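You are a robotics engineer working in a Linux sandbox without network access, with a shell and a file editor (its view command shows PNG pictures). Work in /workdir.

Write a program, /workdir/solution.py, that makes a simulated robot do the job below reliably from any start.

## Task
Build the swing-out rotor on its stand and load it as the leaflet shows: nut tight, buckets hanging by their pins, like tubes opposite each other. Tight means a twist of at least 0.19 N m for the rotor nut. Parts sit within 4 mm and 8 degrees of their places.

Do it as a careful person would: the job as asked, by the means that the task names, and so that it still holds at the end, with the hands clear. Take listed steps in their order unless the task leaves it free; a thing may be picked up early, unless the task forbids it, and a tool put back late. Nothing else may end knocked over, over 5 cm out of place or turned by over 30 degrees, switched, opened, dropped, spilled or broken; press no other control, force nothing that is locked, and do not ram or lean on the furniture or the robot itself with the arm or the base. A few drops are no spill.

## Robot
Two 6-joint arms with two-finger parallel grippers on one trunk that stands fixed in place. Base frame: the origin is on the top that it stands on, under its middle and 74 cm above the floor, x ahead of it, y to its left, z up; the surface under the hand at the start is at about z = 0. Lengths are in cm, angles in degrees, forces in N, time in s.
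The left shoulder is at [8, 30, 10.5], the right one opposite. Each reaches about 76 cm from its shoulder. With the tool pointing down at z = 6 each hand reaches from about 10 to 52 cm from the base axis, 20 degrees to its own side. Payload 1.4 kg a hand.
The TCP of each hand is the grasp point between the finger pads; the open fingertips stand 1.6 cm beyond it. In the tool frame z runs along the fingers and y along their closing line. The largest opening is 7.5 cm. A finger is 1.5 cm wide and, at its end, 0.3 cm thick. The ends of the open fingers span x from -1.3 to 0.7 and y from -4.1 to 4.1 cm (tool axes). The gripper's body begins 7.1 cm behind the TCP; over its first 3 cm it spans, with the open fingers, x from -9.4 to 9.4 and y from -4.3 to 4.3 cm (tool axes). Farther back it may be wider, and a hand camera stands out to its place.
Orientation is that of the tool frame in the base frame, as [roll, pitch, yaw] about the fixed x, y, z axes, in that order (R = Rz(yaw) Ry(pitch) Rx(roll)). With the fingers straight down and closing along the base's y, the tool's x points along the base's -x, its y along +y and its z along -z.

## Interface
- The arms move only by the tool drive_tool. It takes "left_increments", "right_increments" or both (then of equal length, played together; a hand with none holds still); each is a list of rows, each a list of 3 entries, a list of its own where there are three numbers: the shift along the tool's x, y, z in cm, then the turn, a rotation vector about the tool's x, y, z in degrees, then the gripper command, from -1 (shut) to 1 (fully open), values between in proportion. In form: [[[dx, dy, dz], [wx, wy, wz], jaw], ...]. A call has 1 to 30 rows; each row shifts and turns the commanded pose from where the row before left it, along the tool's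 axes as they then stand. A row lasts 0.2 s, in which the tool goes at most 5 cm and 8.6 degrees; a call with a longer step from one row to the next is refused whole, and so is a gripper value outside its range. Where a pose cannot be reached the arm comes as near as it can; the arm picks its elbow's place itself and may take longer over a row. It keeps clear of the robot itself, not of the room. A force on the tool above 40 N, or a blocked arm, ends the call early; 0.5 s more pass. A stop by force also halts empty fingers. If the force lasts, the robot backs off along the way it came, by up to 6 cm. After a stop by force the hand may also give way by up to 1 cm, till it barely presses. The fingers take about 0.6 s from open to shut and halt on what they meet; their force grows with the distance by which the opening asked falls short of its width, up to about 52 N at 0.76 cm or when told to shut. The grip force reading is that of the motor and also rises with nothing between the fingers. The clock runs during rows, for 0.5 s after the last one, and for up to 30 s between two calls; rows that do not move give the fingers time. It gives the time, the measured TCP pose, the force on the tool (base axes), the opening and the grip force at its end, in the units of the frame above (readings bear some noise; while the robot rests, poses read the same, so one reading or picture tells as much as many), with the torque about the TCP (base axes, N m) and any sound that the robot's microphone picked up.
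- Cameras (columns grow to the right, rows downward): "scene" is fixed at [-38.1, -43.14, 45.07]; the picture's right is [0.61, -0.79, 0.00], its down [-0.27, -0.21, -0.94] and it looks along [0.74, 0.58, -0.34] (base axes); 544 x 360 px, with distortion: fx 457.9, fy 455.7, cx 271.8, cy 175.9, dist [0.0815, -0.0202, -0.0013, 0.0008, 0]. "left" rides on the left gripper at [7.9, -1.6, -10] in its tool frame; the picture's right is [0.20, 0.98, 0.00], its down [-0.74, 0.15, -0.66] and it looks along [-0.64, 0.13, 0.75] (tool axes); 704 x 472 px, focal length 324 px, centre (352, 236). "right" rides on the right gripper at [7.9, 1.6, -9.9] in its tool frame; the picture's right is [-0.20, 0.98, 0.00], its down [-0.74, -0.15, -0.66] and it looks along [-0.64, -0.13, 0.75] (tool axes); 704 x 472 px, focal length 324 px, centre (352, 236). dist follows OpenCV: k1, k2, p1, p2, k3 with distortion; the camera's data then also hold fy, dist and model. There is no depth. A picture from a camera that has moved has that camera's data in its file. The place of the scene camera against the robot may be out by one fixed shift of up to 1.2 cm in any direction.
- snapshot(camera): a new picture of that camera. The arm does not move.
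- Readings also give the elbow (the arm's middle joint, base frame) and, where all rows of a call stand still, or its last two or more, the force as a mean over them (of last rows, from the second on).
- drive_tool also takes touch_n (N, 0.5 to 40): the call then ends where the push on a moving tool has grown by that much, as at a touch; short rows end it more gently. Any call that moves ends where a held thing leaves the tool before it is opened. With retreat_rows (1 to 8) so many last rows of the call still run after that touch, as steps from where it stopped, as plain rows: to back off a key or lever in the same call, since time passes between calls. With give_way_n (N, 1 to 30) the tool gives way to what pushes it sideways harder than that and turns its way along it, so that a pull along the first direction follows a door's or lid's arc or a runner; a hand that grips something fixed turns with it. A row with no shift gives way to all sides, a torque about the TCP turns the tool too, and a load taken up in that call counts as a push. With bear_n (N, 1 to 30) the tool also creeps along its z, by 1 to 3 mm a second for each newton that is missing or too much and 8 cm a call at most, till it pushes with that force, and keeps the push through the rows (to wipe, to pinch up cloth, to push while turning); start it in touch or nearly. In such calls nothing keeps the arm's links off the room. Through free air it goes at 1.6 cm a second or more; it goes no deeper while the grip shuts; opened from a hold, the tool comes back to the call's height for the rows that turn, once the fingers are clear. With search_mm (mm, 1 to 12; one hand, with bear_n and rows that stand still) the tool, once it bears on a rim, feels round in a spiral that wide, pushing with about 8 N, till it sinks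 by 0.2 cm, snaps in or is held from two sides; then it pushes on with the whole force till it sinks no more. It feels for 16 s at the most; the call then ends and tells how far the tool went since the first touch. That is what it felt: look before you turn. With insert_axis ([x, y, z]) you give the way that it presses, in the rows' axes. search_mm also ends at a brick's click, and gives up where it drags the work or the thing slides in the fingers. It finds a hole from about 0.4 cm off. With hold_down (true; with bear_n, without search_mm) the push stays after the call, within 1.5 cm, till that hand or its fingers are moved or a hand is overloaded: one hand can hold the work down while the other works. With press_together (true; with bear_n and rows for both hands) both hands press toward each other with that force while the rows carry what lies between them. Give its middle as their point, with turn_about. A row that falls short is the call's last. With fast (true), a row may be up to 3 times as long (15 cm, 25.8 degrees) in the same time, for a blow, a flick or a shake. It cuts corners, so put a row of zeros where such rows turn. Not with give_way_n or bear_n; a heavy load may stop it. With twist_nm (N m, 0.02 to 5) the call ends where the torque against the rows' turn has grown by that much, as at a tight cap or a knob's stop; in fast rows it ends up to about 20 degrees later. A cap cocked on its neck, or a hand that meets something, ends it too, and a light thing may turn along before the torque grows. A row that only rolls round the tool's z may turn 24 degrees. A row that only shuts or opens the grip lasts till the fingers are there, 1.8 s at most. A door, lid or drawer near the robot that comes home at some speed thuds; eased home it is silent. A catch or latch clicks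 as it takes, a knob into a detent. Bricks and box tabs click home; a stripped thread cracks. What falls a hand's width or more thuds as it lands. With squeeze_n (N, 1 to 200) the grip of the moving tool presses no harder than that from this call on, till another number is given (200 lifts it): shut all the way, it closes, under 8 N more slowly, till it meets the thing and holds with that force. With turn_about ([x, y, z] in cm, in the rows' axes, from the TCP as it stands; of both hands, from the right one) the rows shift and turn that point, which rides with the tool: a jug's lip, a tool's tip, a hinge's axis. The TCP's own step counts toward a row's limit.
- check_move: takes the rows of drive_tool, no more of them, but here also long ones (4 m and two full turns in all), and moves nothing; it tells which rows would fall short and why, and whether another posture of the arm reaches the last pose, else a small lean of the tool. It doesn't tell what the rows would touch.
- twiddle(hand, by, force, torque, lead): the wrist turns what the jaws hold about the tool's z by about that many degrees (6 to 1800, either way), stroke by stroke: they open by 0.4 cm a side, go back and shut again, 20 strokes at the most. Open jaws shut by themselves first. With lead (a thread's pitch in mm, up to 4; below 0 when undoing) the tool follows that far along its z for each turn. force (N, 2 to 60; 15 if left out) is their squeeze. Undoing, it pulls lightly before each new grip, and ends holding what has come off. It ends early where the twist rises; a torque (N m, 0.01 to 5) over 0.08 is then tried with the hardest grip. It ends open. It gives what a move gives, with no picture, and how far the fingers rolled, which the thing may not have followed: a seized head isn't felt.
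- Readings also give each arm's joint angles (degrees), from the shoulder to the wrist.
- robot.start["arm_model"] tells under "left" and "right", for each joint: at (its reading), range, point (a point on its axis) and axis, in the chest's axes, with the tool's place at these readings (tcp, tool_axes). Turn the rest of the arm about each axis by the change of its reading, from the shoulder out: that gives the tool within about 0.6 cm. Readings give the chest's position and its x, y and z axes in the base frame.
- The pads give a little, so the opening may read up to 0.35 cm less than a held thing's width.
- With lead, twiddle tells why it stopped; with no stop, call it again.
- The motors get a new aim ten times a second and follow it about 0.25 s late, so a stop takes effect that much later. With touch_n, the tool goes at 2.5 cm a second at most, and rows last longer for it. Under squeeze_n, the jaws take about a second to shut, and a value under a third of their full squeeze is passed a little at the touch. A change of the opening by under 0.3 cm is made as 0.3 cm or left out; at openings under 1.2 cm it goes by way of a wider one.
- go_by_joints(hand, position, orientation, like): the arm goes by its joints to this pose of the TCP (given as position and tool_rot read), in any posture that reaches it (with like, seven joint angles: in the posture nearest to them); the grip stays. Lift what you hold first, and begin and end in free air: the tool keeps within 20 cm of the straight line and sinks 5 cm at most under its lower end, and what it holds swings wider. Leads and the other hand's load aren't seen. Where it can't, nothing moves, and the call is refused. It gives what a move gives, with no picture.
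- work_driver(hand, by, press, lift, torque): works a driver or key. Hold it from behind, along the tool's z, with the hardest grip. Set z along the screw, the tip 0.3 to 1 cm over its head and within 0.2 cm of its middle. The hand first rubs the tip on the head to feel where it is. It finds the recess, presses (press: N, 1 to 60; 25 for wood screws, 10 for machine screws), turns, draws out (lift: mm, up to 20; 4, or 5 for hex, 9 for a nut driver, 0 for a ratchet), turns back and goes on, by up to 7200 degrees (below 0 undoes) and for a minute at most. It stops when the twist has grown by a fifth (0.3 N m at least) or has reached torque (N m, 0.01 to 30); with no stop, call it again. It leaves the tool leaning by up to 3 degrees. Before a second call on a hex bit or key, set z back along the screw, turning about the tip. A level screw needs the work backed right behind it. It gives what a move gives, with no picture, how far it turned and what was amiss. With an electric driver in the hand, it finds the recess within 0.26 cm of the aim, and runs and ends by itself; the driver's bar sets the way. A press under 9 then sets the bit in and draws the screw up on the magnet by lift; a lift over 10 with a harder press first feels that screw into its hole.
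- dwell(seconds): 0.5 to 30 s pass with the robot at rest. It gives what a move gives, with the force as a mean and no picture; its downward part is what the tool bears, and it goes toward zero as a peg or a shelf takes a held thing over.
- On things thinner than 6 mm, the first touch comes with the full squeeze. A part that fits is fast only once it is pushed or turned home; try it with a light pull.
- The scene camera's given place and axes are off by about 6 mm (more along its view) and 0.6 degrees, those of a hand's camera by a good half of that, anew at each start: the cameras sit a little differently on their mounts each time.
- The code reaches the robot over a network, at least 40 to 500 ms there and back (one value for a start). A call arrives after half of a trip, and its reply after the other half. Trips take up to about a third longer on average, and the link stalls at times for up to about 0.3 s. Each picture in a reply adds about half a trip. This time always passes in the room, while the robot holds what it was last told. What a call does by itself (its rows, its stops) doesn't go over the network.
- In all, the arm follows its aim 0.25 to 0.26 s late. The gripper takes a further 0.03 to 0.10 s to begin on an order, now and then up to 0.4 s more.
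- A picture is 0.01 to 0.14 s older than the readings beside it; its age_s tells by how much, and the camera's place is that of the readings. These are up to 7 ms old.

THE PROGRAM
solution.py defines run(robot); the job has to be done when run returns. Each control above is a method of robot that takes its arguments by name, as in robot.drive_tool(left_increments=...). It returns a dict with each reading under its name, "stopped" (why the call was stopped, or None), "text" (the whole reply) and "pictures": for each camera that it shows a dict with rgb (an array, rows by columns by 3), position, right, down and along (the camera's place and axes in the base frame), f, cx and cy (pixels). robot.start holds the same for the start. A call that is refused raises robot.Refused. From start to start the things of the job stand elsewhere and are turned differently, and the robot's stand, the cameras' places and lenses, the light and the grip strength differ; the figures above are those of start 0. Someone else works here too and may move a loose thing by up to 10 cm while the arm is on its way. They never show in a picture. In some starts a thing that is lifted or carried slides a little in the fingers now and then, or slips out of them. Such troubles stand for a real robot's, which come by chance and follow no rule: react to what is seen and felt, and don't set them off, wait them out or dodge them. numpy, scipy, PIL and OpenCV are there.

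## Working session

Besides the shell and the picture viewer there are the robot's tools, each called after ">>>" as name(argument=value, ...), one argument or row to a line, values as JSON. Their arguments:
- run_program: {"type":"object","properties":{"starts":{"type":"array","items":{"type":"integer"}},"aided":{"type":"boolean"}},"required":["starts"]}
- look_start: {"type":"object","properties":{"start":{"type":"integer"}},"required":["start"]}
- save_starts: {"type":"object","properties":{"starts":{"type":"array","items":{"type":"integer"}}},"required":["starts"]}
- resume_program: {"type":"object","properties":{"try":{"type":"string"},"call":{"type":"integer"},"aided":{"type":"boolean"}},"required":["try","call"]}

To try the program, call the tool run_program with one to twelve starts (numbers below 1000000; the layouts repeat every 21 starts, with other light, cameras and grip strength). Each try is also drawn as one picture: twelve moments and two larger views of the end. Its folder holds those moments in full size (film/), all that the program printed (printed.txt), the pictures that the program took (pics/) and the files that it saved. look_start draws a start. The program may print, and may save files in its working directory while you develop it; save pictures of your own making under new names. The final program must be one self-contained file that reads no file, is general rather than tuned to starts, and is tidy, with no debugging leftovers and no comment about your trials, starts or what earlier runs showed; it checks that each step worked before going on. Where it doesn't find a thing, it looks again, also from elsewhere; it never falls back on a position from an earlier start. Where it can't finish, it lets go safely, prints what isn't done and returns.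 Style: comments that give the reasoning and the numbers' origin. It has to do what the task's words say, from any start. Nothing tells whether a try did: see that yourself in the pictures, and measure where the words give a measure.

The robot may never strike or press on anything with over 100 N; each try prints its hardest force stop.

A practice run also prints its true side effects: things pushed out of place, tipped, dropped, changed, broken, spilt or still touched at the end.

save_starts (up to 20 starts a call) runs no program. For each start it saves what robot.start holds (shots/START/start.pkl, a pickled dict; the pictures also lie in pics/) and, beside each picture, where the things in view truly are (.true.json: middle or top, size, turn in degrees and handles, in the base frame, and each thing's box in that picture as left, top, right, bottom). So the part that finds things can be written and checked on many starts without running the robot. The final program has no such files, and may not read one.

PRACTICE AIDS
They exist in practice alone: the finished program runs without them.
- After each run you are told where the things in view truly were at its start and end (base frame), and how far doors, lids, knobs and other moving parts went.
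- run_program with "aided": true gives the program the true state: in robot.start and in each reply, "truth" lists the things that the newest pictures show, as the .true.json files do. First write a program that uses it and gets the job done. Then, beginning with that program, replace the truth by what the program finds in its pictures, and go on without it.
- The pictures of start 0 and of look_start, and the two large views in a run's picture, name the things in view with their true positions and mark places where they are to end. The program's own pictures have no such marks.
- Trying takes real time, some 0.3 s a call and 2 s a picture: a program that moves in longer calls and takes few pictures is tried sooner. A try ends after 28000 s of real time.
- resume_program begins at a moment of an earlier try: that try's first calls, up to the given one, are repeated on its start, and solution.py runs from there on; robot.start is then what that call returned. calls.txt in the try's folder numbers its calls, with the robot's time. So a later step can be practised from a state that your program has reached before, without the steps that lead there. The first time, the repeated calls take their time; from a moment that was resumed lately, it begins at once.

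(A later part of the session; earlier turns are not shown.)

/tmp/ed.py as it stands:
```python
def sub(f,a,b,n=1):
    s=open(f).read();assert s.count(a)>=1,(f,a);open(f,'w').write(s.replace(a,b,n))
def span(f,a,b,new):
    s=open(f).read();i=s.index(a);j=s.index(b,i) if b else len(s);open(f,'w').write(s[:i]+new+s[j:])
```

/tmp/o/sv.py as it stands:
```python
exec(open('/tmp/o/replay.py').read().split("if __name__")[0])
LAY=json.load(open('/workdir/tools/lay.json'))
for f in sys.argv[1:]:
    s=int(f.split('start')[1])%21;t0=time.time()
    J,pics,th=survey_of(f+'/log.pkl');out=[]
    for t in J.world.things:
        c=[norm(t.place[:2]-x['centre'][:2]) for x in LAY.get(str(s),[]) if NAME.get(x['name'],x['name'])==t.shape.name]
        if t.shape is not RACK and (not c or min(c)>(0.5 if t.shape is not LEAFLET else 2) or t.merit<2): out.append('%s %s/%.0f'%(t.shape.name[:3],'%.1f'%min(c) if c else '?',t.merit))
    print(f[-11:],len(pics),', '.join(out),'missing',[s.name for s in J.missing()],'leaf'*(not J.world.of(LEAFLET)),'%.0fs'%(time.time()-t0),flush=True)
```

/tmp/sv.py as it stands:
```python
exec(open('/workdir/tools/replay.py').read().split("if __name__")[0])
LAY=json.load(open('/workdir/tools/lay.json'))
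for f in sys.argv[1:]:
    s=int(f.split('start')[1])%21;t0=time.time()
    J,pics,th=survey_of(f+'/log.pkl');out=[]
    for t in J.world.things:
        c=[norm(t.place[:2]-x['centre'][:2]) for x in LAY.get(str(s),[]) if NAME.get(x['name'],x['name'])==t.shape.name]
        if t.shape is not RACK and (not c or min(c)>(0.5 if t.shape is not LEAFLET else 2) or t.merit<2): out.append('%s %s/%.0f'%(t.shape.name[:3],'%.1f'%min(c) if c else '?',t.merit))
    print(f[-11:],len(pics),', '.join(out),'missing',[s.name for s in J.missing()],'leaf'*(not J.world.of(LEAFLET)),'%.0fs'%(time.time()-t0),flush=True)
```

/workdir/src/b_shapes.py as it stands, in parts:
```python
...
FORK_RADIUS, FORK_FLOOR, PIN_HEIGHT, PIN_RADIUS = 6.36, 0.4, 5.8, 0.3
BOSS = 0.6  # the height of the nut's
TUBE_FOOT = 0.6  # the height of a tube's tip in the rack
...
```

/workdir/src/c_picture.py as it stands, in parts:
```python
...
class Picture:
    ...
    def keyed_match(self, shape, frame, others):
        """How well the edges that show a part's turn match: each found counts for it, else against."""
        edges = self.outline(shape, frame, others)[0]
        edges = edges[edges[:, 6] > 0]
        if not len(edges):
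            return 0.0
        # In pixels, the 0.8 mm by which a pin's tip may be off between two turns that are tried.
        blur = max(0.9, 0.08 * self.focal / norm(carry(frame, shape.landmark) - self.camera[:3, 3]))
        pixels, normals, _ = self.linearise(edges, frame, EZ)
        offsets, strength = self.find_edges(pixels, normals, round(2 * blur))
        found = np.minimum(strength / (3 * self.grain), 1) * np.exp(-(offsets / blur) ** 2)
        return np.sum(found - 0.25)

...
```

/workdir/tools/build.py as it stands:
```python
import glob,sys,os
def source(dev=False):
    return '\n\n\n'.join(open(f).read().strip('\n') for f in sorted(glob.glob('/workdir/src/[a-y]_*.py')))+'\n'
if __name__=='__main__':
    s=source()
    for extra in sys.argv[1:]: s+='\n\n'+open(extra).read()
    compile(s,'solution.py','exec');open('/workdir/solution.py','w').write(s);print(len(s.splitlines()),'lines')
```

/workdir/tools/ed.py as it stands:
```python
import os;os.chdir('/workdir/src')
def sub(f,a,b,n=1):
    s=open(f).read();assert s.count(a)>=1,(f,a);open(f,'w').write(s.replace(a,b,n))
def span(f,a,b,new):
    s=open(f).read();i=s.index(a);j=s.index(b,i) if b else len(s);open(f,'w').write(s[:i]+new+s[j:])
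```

```bash
cd /workdir && cat src/f_map.py
```

```text
# ---------------------------------------------------------------------------- the map

# A fit counts if half of its edges are found and its chi-square against the map is not too high.
LEAST_QUALITY, MOST_SURPRISE = 0.5, 22
PROPPED = 1.0  # the doubt in height of a part that has fallen on the stand's base, 1.6 thick


def spread(shift, turn):
    """A covariance from standard deviations of the shift and the turn (each one or three)."""
    return np.diag(np.r_[np.broadcast_to(shift, 3), np.broadcast_to(turn, 3)] ** 2.0)


class Hand:
    """Where a hand truly is, given what its motors read."""

    # Standard deviations of the errors: the six joints' zeros, the sag of three joints at 30 cm
    # of overhang, the arm's foot, the tool, and a rest that holds only near the last picture.
    ERRORS = np.r_[0.6, 0.6, 0.6, 2.4, 2.0, 2.4, [0.35] * 3, 2.0, 2.0, 1.0, 0.4, 0.9, 0.3,
                   [0.15] * 3, [0.5] * 3, [0.08] * 3, [0.2] * 3]

    def __init__(self, start, side):
        self.side, self.linkage = side, Linkage(start, side)
        self.read = self.anchor = self.home = self.pose_in(start)
        self.eye = Eye(start["pictures"][side], self.read)
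        self.errors = np.zeros(len(self.ERRORS))
        self.slot = self.rest = None  # where its errors are in the map's filter

    @property
    def foot(self):
        return self.linkage.base * (1, 1, 0)

    def pose_in(self, reply):
        axes = Rotation.from_euler("xyz", reply[self.side + "_tool_rot"], degrees=True)
        return pose(reply[self.side + "_position"], axes.as_matrix())

    def nearness(self, reads):
        """From 1 at the posture of the last picture to 0 far from it."""
        apart = (norm(reads[..., :3, 3] - self.anchor[:3, 3])
                 + 0.3 * norm(rotvec(reads @ inv(self.anchor))))
        return np.exp(-apart / 25)

    def effects(self, reads):
        """For each reading, the step about the TCP that each of the errors makes."""
        _, points, axes = self.linkage.solve(reads)
        tcp = reads[:, None, :3, 3]
        joints = np.concatenate([np.radians(np.cross(axes, tcp - points)), axes], 2)
        overhang = (np.cross(axes[:, 1:4], tcp - points[:, 1:4]) @ EZ)[..., None] / 30
        joints = np.concatenate([joints, joints[:, 1:4] * overhang], 1).transpose(0, 2, 1)
        return np.concatenate([joints, lever(tcp[:, 0] - self.linkage.base), in_axes(reads),
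                               self.nearness(reads)[:, None, None] * np.eye(6)], 2)

    def true(self, read=None):
        read = self.read if read is None else read
        return nudged(read, self.effects(read[None])[0] @ self.errors, read[:3, 3])

    def to_read(self, tools, rounds=3):
        """What the motors will read when the tool truly has these poses."""
        reads = tools
        for _ in range(rounds):
            steps = self.effects(reads) @ self.errors
            reads = pose(tools[:, :3, 3] - steps[:, :3], rot(-steps[:, 3:]) @ tools[:, :3, :3])
        return reads


class Thing:
    """A part in the map. Its pose is given in its parent: a hand, another thing, or the room."""

    def __init__(self, shape, local, slot):
        self.shape, self.local, self.slot, self.parent = shape, local, slot, None
        self.turn_known = shape.period == 0 or shape in (ROTOR, LEAFLET)
        self.merit = 0.0  # rises with each picture that shows it, falls with each that should
        self.strayed = False  # whether it has fallen, and so may be propped on something
        self.homes = []  # where it stood before it was taken, if it did stand
        self.seat = None  # where it was put
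        self.checked = False  # whether it was seen to sit there
        self.failed = []  # the hands and tool poses with which it gave trouble

    @property
    def frame(self):
        if isinstance(self.parent, Hand):
            return self.parent.true() @ self.local
        return self.parent.frame @ self.local if self.parent else self.local

    @property
    def place(self):
        return self.frame[:3, 3]

    @property
    def landmark(self):
        return carry(self.frame, self.shape.landmark)

    def distance(self, spots):
        """How far sideways these spots are from its lower part."""
        points = spots * (1, 1, 0) + (self.place[2] + 0.8) * EZ
        return self.shape.distance(carry(inv(self.frame), points))

    @property
    def bearers(self):
        """The things that it rests on, from the nearest down."""
        return [self.parent, *self.parent.bearers] if isinstance(self.parent, Thing) else []


def resting(shape, frame, shift, height=0.02):
    """The covariance of a part that stands or lies free, given its doubt sideways and in height."""
    lean = 5 * height
    if shape in TUBES and not lies(frame):  # it leans in its rack
        height, lean = height + 0.06, 1.5
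    to_own = lever(-1 * lies(frame) * shape.middle) @ in_axes(frame).T
    return to_own @ spread((shift, shift, height), (lean, lean, min(12 * shift, 20))) @ to_own.T


def play_of(shape):
    """How a part can shift and turn in its seat."""
    if shape is BUCKET:  # it swings about its pins, and slides a little along them
        return (lever(-PIN_HEIGHT * EZ) @ spread((0.04, 0.08, 0.03), (0.3, 2.0, 1.0))
                @ lever(-PIN_HEIGHT * EZ).T)
    return spread((0.06, 0.06, 0.03), {ROTOR: (0.15, 0.15, 2.0), NUT: 0.3}.get(shape, 0.8))


class Map:
    """One Kalman filter over the hands' errors and the things' poses (each in its own axes)."""

    def __init__(self, hands):
        self.hands, self.things = hands, []
        self.table = None  # from -1 to 1 for each spot, whether the bare table was seen there
        self.wall = None  # a pose on the table's far edge, with its y into the wall
        self.cover = np.zeros((0, 0))
        self.random = np.random.default_rng(0)
        for hand in hands:
            hand.slot, hand.errors = self.allot(np.diag(hand.ERRORS ** 2)), 0 * hand.ERRORS
            hand.rest = slice(hand.slot.stop - 6, hand.slot.stop)
        for hand in hands:  # at the start pose they turn the tool, but hardly shift the TCP
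            rows = np.zeros((6, len(self.cover)))
            rows[:, hand.slot] = hand.effects(hand.home[None])[0]
            self.update(rows, np.diag([1, 1, 1, 0, 0, 0]) / 0.35 ** 2, np.zeros(6))

    def allot(self, covariance):
        slot = slice(len(self.cover), len(self.cover) + len(covariance))
        self.cover = np.pad(self.cover, (0, len(covariance)))
        self.cover[slot, slot] = covariance
        return slot

    def add(self, shape, frame, covariance):
        self.things.append(Thing(shape, frame, self.allot(covariance)))
        return self.things[-1]

    def of(self, *shapes):
        return [thing for thing in self.things if thing.shape in shapes]

    def put(self, thing, parent, local, covariance):
        """Gives a thing a new pose, and forgets what was known of the old one."""
        thing.parent, thing.local = parent, local
        self.cover[thing.slot] = self.cover[:, thing.slot] = 0
        self.cover[thing.slot, thing.slot] = covariance

    def loosen(self, thing, covariance):
        self.cover[thing.slot, thing.slot] += covariance

    def rows(self, node, pivot):
        """The step about the pivot that each unknown makes a hand or a thing take."""
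        rows = np.zeros((6, len(self.cover)))
        while isinstance(node, Thing):
            frame = node.frame
            rows[:, node.slot] = lever(pivot - frame[:3, 3]) @ in_axes(frame)
            node = node.parent
        if node:
            effects = node.effects(node.read[None])[0]
            rows[:, node.slot] = lever(pivot - node.true()[:3, 3]) @ effects
        return rows

    def update(self, rows, info, pull):
        gain = self.cover @ rows.T @ inv(np.eye(6) + info @ rows @ self.cover @ rows.T)
        change = gain @ pull
        self.cover -= gain @ info @ rows @ self.cover
        self.cover = (self.cover + self.cover.T) / 2
        for hand in self.hands:
            hand.errors = hand.errors + change[hand.slot]
        for thing in self.things:
            step = change[thing.slot]
            thing.local = thing.local @ pose(step[:3], rot(step[3:]))

    def begin(self, picture):
        """Takes the hand to a picture's posture, where its passing error is partly a new one."""
        hand = picture.hand
        hand.read = picture.read
        kept = min(hand.nearness(hand.read), 0.97)
        hand.errors[-6:] *= kept
        self.cover[hand.rest] *= kept
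        self.cover[:, hand.rest] *= kept
        self.cover[hand.rest, hand.rest] += (1 - kept ** 2) * np.diag(hand.ERRORS[-6:] ** 2)
        hand.anchor = hand.read
        picture.camera = hand.true() @ hand.eye.mount
        picture.mask_hand()
        picture.expose()

    def in_front(self, picture, thing):
        """The shapes and poses of the things that may hide part of this one."""
        def cone(shape, frame):
            way = carry(frame, shape.middle) - picture.camera[:3, 3]
            size = math.hypot(shape.radius + 1, shape.height / 2)
            return unit(way), math.asin(min(size / norm(way), 1))

        way, width = cone(thing.shape, thing.frame)
        others = [(other.shape, other.frame) for other in self.things if other is not thing]
        if thing.shape in TUBES and not thing.parent and not lies(thing.frame):
            others.append((RACK, thing.frame))  # it hides the tip, even before it is in the map
        return [other for other in others for other_way, other_width in [cone(*other)]
                if math.acos(np.clip(way @ other_way, -1, 1)) < width + other_width]

    def try_fit(self, picture, things, doubt, restarts=0):
        """The best fit of things as one body, about the first one's landmark.

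        It is softened by its systematic errors; for several things, by their play as well.
        """
        shape, frame, pivot = things[0].shape, things[0].frame, things[0].landmark
        way = pivot - picture.camera[:3, 3]
        # Outlines look up to 0.15 pixels too wide or narrow, and sizes are known to 0.3 per cent.
        size = 1.3 if shape in TUBES else shape.radius + shape.height / 3
        scale = 0.003 + 0.15 * norm(way) / picture.focal / size
        bias = spread(0.006 + 0.0005 * norm(way), 25 * scale) * (30 if shape is LEAFLET else 1)
        bias[:3, :3] += np.outer(way, way) * scale ** 2
        bias += spread(0.05, 0.25) * (len(things) > 1)
        parts = [(thing.shape, thing.frame, self.in_front(picture, thing), thing.turn_known)
                 for thing in things]
        fit = start = None
        for attempt in range(restarts + 1):
            new = picture.fit(parts, pivot, doubt + bias, start)
            if new and (new.share > 0.25 or new.count > 50) and (not fit or new.merit > fit.merit):
                fit = new
            # Later restarts go on from the best fit, along the ways that it fixes least.
            if fit and attempt >= restarts / 2:
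                scatter = inv(inv(doubt + bias) + fit.info / 600)
                start = self.random.multivariate_normal(fit.step, (scatter + scatter.T) / 2)
            elif restarts:
                start = self.random.multivariate_normal(np.zeros(6), doubt)
        if fit is None:
            return None
        soften = inv(np.eye(6) + fit.info @ bias)
        return fit._replace(info=soften @ fit.info, pull=soften @ fit.pull)

    def measure(self, picture, things, slot=None, slacks=(), thorough=False):
        """Looks for things where the map has them: True, False, or None if they are out of view.

        The unknowns of the slot may have jumped since the last picture, by the first of the slacks
        or by more of them together. That is believed where it explains the picture clearly better.
        """
        def good(fit):
            return (fit and fit.quality > LEAST_QUALITY and fit.surprise < MOST_SURPRISE
                    and fit.tint >= 0.1 * vivid)

        # An empty bucket has much the edges of a sleeve, so a part with a strong colour must show
        # some of it. Of a tube that is only sure when its cap is all there is to see.
        vivid = things[0].shape in (COLLAR, NUT, BUCKET, SLEEVE) + TUBES * bool(things[0].seat)
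        hand, pivot = picture.hand, things[0].landmark
        rows = self.rows(things[0], pivot) - self.rows(hand, pivot)
        doubt = rows @ self.cover @ rows.T
        fit, jump = self.try_fit(picture, things, doubt), None
        for slack in itertools.accumulate(slacks):
            if thorough or (fit and not (good(fit) and fit.quality > 0.72)):
                more = rows[:, slot] @ slack @ rows[:, slot].T
                loose = self.try_fit(picture, things, doubt + more, 24 * thorough)
                if good(loose) and not (good(fit) and loose.merit < fit.merit + 0.08):
                    fit, jump = loose, slack
        if not good(fit):
            return False if fit and fit.share > 0.5 else None
        if jump is not None:
            self.cover[slot, slot] += jump
        if jump is not None or len(things) == 1:  # else they are measured one by one anyway
            self.update(rows, fit.info, fit.pull)
            picture.camera = hand.true() @ hand.eye.mount
        return True

    def turn(self, picture, thing):
        """Finds the turn of the stand's shaft or of a bucket's pins afresh, from near by."""
        near = norm(thing.place - picture.camera[:3, 3]) < (24 if thing.turn_known else 33)
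        covered = thing.seat or any(rotor.parent is thing for rotor in self.of(ROTOR))
        if thing.shape not in (STAND, BUCKET) or covered or not near or lies(thing.frame):
            return
        turn = picture.find_turn(thing.shape, thing.frame, self.in_front(picture, thing))
        if turn is None or (thing.turn_known and abs(wrap(turn, thing.shape.period)) < 4):
            return
        twist = upright((0, 0, 0), wrap(turn, thing.shape.period))
        change = np.eye(len(self.cover))
        change[thing.slot, thing.slot] = in_axes(twist).T
        self.cover = change @ self.cover @ change.T
        self.loosen(thing, spread(0, (0, 0, 3)))
        thing.local, thing.turn_known = thing.local @ twist, True
        for child in self.things:
            if child.parent is thing:
                child.local = inv(twist) @ child.local
        self.measure(picture, [thing])

    def flip(self, picture, nut):
        """Turns a loose nut over in the map if its boss shows on the other side of the disc."""
        frames = nut.frame, nut.frame @ about((BOSS + NUT.height) / 2 * EZ, 180 * EX)
        this, other = (picture.keyed_match(NUT, at, self.in_front(picture, nut)) for at in frames)
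        if not nut.parent and other > max(this + 6, 2):  # in plain view they differ by over 10
            frame = nut.frame @ about(NUT.middle, 180 * EX)
            self.put(nut, None, frame, resting(NUT, frame, 0.6, 0.1))
            self.measure(picture, [nut])

    def in_view(self, picture, farthest):
        """The things ahead of the camera, those that look largest first."""
        found = []
        for thing in self.things:
            distance = norm(thing.landmark - picture.camera[:3, 3])
            rim = picture.focal * thing.shape.radius / distance
            off_centre = abs(picture.project(thing.landmark) - picture.centre) - rim
            if thing.shape.colour and distance < farthest and all(off_centre < picture.size / 2):
                found.append((-rim * (thing.shape is not LEAFLET), len(found), thing))
        return [thing for *_, thing in sorted(found)]

    def candidates(self, picture, shape):
        """Poses at which a part's colour shows as it would if the part rested there."""
        eye, spots = picture.camera[:3, 3], TABLE_GRID + shape.level * EZ
        spots = spots[norm(TABLE_GRID - eye) < 30 + 9 * shape.radius + 3 * shape.height]
        spots = spots[(abs(picture.project(spots + shape.landmark - shape.middle) - picture.centre)
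                       < picture.size / 2).all(1)]
        core = ring(2.9, 1.2, 6) if shape is ROTOR else shape.inside[::len(shape.inside) // 5]
        core = (core - shape.middle) * (not shape.lying)
        tint = pick_pixels(picture.colour(shape), picture.project(spots[:, None] + core), beyond=0)
        spots = spots[(tint > 0.5).mean(1) > (0.8 if shape is ROTOR else 0.4)]
        if shape is ROTOR or shape.lying:  # costly to try in all turns: skip wide areas
            around = picture.project(spots[:, None] + ring(max(9.2, shape.height / 2), 0, 12))
            spots = spots[(pick_pixels(picture.colour(shape), around) > 0.5).mean(1) < 0.4]
        spots = spots[~self.taken(shape, spots)]
        if not len(spots):
            return
        axes = shape.axes[:, None]
        ahead = heading(np.arange(0, 90, 6.0))[:, None] if shape is ROTOR else spots - eye
        side = unit(np.cross(axes, ahead))
        frames = pose(spots - shape.height / 2 * axes,
                      np.stack(np.broadcast_arrays(np.cross(side, axes), side, axes), -1))
        frames = frames.reshape(-1, 4, 4)
        middles = carry(frames, [shape.middle])[:, 0]
        matches = np.nan_to_num(picture.colour_match(shape, frames))
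        # The colour hardly tells head from foot, and not at all which way a short part lies.
        ways = min(len(axes), 18 if shape.short else 2)
        for _ in range(shape.count + 5):
            best = matches.argmax()
            if matches[best] < 0.4:
                return
            close = norm(middles - middles[best]) < max(2, shape.radius)
            shift = pose(middles[close & (matches > matches[best] - 0.04)].mean(0) - middles[best])
            matches[close] = 0
            yield from shift @ frames[best - np.arange(ways) * len(frames) // ways]

    def discover(self, picture, shape, fallen=False, prop=None):
        """Adds the parts of one kind that stand in view, or lie there, and are not in the map.

        Given a prop, it seeks those that lean on it. Their pose is freer, so they must fit better.
        """
        def fit_at(frame, restarts):
            pivot = carry(frame, shape.landmark)
            rows, own = self.rows(picture.hand, pivot), lever(pivot - frame[:3, 3]) @ in_axes(frame)
            rough = resting(shape, frame, 0.6 + 0.3 * lies(frame), height + 0.1 * lies(frame))
            doubt = rows @ self.cover @ rows.T + own @ rough @ own.T
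            fit = self.try_fit(picture, [Thing(shape, frame, None)], doubt, restarts)
            good = fit and fit.share > 0.5 and fit.surprise < MOST_SURPRISE
            return good and fit.quality > LEAST_QUALITY + 0.1 * lies(frame) and fit, pivot

        def free(frame, merit):
            along = carry(frame, np.outer(np.linspace(0.2, 1.8, 5), shape.middle))
            # A standing part looks much like one that lies behind it.
            hidden = [other.hides(carry(inv(at), along), carry(inv(at), picture.camera[:3, 3]), 0.3)
                      for other, at in self.in_front(picture, Thing(shape, frame, None))]
            ghost = lies(frame) and np.any(hidden, 0).mean() > 0.5
            look = shape.fallen if lies(frame) else shape
            return not ghost and not self.taken(look, along, merit).any()

        hits, found, height = [], [], PROPPED if prop else 0.02
        for look in [shape, shape.fallen] if fallen and shape.fallen else [shape]:
            for frame in self.candidates(picture, look):
                middle = carry(frame, [shape.middle])
                if prop and prop.distance(middle)[0] > max(shape.radius, shape.height / 2):
                    continue
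                fit, pivot = fit_at(frame, 8 if prop else 4 * lies(frame))
                fitted = nudged(frame, fit.step, pivot) if fit else frame
                match = picture.colour_match(look, fitted[None])[0]
                if fit and fit.quality + match > (1.68 if prop else 1.25):
                    hits.append((fit.merit, fit.quality * match, frame, fitted))
        for _, merit, frame, fitted in sorted(hits, key=lambda hit: -hit[0]):
            if not free(fitted, merit):
                continue
            fit, pivot = fit_at(frame, 8)  # anew, as each find tells a little about the camera too
            if fit and free(nudged(frame, fit.step, pivot), merit):
                found.append(self.add(shape, frame, resting(shape, frame, 5, height)))
                found[-1].merit = merit
                self.update(self.rows(found[-1], pivot) - self.rows(picture.hand, pivot),
                            fit.info, fit.pull)
                picture.camera = picture.hand.true() @ picture.hand.eye.mount
        return found

    def taken(self, shape, spots, merit=1.0):
        """Whether these spots are under an arm's foot, a like part, or another that is surer."""
        taken = np.any([norm((spots - hand.foot)[:, :2]) < 6 for hand in self.hands], 0)
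        for thing in self.things:
            sure = thing.merit >= merit or thing.shape.name in (shape.name, LEAFLET.name)
            if sure and thing.parent is None:
                rolled_up = shape.lying and thing.shape.name != shape.name
                taken |= thing.distance(spots) < 0.4 * min(shape.radius, 6) + 0.7 * (not rolled_up)
        return taken

    def find_again(self, picture, stand):
        """Shifts the stand, with all on it, to where the picture shows it, if it does."""
        things = self.things
        self.things = [thing for thing in things if stand not in (thing, *thing.bearers)]
        found, self.things = self.discover(picture, STAND), things
        if found and norm(found[0].place - stand.place) < 13:  # things are moved by 10 at most
            frame = upright(found[0].place, yaw_of(stand.frame))
            self.put(stand, None, frame, resting(STAND, frame, 0.4, 0.1))
            stand.merit = found[0].merit

    @staticmethod
    def from_above(pictures, shape):
        """For each spot of the table, from -1 to 1, how often it has the shape's colour."""
        votes, voters = np.zeros((2, len(TABLE_GRID)))
        for picture in pictures:
            tint = pick_pixels(picture.colour(shape), picture.project(TABLE_GRID),
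                               cv2.INTER_NEAREST, beyond=math.nan)
            votes += np.nan_to_num(2 * tint - 1)
            voters += np.isfinite(tint)
            picture.shelve()
        return np.float32(votes / (voters + 0.2)).reshape(len(TABLE_X), -1)

    def find_leaflet(self, pictures):
        """Finds the leaflet: seen from above it is paper-coloured, and hides the table from all."""
        def mean(image, area):
            return cv2.filter2D(image, -1, np.float32(area / area.sum())).ravel()

        paper = self.from_above(pictures, LEAFLET)
        hidden = np.clip(-2.5 * self.from_above(pictures, TABLE) - 1.3, -1, 1)
        around = np.moveaxis(np.mgrid[-27:27.1:0.5, -27:27.1:0.5], 0, -1)
        yaws, merits = np.arange(-150, -29, 2.0), []
        for yaw in yaws:
            x, y = np.moveaxis(around @ rot(yaw * EZ)[:2, :2], -1, 0)
            under = (abs(x) < 21) & (y > -9.65) & (y < 0)
            rim = (abs(x) < 24) & (y > -12) & (y < -5) & ~under
            # It stands beyond the work and faces the robot, unlike the edges of shadows and table.
            legible = ((abs(norm(TABLE_GRID) - 70) < 18)
                       & (unit(TABLE_GRID) @ heading(yaw + 90) > 0.68))
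            merits.append(legible * (mean(hidden, under & (y < -7)) + mean(paper, under)
                                     - mean(hidden + paper, rim)))
        yaw, spot = np.unravel_index(np.argmax(merits), np.shape(merits))
        if np.max(merits) > 1:  # of 4 at best
            self.add(LEAFLET, upright(TABLE_GRID[spot], yaws[yaw]),
                     spread((1.5, 0.7, 0.1), (0.5, 0.2, 2)))

    def inland(self):
        """For each spot, how far inside the table's edge it is. The table has no hollow corners."""
        bare = np.uint8(cv2.blur(self.table, (4, 4)) > 0.3)
        patches = cv2.findContours(bare, cv2.RETR_EXTERNAL, cv2.CHAIN_APPROX_SIMPLE)[-2]
        edge = cv2.convexHull(max(patches, key=cv2.contourArea))
        top = cv2.polylines(cv2.fillConvexPoly(0 * bare, edge, 1), [edge], True, 0)
        return 0.5 * cv2.distanceTransform(top, cv2.DIST_L2, 3).ravel()

    def find_wall(self):
        """The table ends at a wall behind the leaflet, where the view from above changes colour."""
        bins, best = np.arange(0, 36, 0.5), 0.0
        for leaflet, yaw in itertools.product(self.of(LEAFLET), range(-14, 15)):
            frame = upright(leaflet.place, yaw_of(leaflet.frame) + yaw)
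            along, back, _ = carry(inv(frame), TABLE_GRID).T
            beside = abs(along) > LEAFLET.radius
            strips = np.histogram(back[beside], bins, weights=self.table.ravel()[beside])[0]
            steps = np.convolve(strips, np.repeat((-1, 1), 4), "valid")
            if steps.max() > best:
                best, self.wall = steps.max(), frame @ pose(bins[steps.argmax() + 4] * EY)
```

```bash
cd /workdir && cat > /tmp/e.py <<'E'
exec(open('/workdir/tools/ed.py').read())
sub('c_picture.py','"""How well the edges that show a part\'s turn match: each found counts for it, else against."""','"""How well the edges that show a part\'s turn match; those not found count against it."""')
sub('b_shapes.py',"BOSS = 0.6  # the height of the nut's","BOSS = 0.6  # the height of the boss under the nut's disc")
E
python3 /tmp/e.py; ls -d runs/04[0-8]*; for r in runs/04[0-4]*; do ls $r/survey* 2>/dev/null | head -1; done; timeout 550 python3 tools/sv.py runs/044_start* 2>&1 | cut -c1-220; df -h /workdir | tail -1
```

```text
runs/040_start211
runs/041_start211
runs/042_start213
runs/043_start213
runs/044_start214
runs/044_start216
runs/044_start217
runs/044_start218
runs/044_start219
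runs/044_start220
runs/045_start218
runs/046_start218
runs/047_start218
runs/048_start219
44_start214 21 lea 11.9/4 missing []  25s
44_start216 21 lea 6.9/6, rot 0.7/8, was 0.6/9, sta 7.6/10, sle 0.5/4, buc 0.7/6, buc 0.9/6, buc 0.8/5, buc 0.9/5, red 0.6/2, red 0.6/3 missing []  26s
44_start217 21 lea 7.7/11, sta 0.7/8, sle 0.9/10, buc 0.6/7, sle 0.7/5, sle 0.9/8, sle 1.0/5, nut 1.1/6, buc 0.6/6, yel 1.0/7, yel 1.1/6, was 1.2/4, col 0.9/5, red 1.4/4, red 1.4/3 missing []  26s
44_start218 20 lea 33.9/4, col 0.5/6, sle 1.0/5, sle 0.8/6, buc 0.6/6, yel 0.6/7, nut 0.9/2, buc 0.8/7, buc 0.7/5, red 0.8/5, red 0.8/6, was 1.0/3 missing []  24s
44_start219 21 lea 2.1/6, red 0.7/8, sle 0.5/5, yel 0.6/8, nut 0.7/6, sle 0.9/4, red 0.8/5, sle 0.9/4 missing []  25s
44_start220 21 lea 3.9/5, sta 0.9/10, sle 0.9/9, buc 1.6/7, buc 1.2/10, rot 1.1/7, yel 1.1/6, yel 1.0/5, was 0.8/7, buc 1.6/7, buc 1.3/5, sle 1.2/6, red 1.2/4, col 0.6/5, nut 9.1/6, red 1.1/2 missing []  25s
/dev/vda        252G   24G   58G  30% /
```

```bash
cd /workdir && grep -n "nut" runs/044_start220/dev.txt | head -6 | cut -c1-700; cat tools/sv.py; python3 tools/build.py && python3 tools/smoke.py 2>&1 | tail -3; mkdir -p old/src_v4 && cp src/*.py old/src_v4/ && cp solution.py old/solution_v4.py; python3 -m pyflakes solution.py
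```

```text
2:  45  leaflet[67.4  5.3 -0. ]/5y-93 stand[30.8  2.8 -0. ]/10 sleeve[ 38.8 -10.7   0. ]/9 bucket[43.6 45.9 -0. ]/7 bucket[45.  16.5  0. ]/10 rotor[30.1 25.   0.1]/7y25 yellow tube[ 50.6 -11.6   0.7]/6 yellow tube[ 49.3 -15.9   0.6]/5 washer[17.5 -1.1 -0. ]/7 bucket[53.  33.2 -0. ]/7 bucket[16.1 46.1  0. ]/5y152 sleeve[ 56.5 -37.7  -0. ]/6 sleeve[ 25.8 -35.6   0. ]/5 red tube[ 47.  -24.5   0.7]/4 collar[ 31.8 -21.3  -0. ]/5 nut[ 22.8 -10.2  -0. ]/5 sleeve[ 18.1 -30.2   0. ]/4 red tube[ 48.2 -20.1   0.6]/2 rack[ 48.8 -18.    0. ]/0 []
118: 170    look#57 l TT *rot q0.81 s0.69 x11 | sta q0.69 s0.24 x26 | was q0.93 s0.63 x1 | *buc q0.87 s0.97 x1 | *nut q0.94 s1.00 x2 | *yel q0.75 s0.73 x1 | *yel q0.81 s0.39 x1
134: 187  search (nut) -> True 
135: 187  plan nut[ 22.8 -10.2  -0.1] seat(stand [30.7  2.7 12.1]) -> (5.49,L,(25,4),seat(stand [30.7  2.7 12.1])) 
136: 189   look#62 l T nut q0.93 s1.00 x6 | *yel q0.78 s0.84 x9
137: 191   look#63 l T nut q0.85 s1.00 x3 | *yel q0.78 s0.65 x5
exec(open('/workdir/tools/replay.py').read().split("if __name__")[0])
LAY=json.load(open('/workdir/tools/lay.json'))
for f in sys.argv[1:]:
    s=int(f.split('start')[1])%21;t0=time.time()
    J,pics,th=survey_of(f+'/log.pkl');out=[]
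    for t in J.world.things:
        c=[norm(t.place[:2]-x['centre'][:2]) for x in LAY.get(str(s),[]) if NAME.get(x['name'],x['name'])==t.shape.name]
        if t.shape is not RACK and (not c or min(c)>(0.5 if t.shape is not LEAFLET else 2) or t.merit<2): out.append('%s %s/%.0f'%(t.shape.name[:3],'%.1f'%min(c) if c else '?',t.merit))
    print(f[-11:],len(pics),', '.join(out),'missing',[s.name for s in J.missing()],'leaf'*(not J.world.of(LEAFLET)),'%.0fs'%(time.time()-t0),flush=True)
2695 lines
the left arm fell short
the left arm fell short
Given up: too much has gone wrong. Not done: 1 x collar, 1 x rotor, 1 x washer, 1 x nut, 4 x bucket, 4 x sleeve, 2 x red tube, 2 x yellow tube, tightening the nut.
python3.13: No module named pyflakes
```

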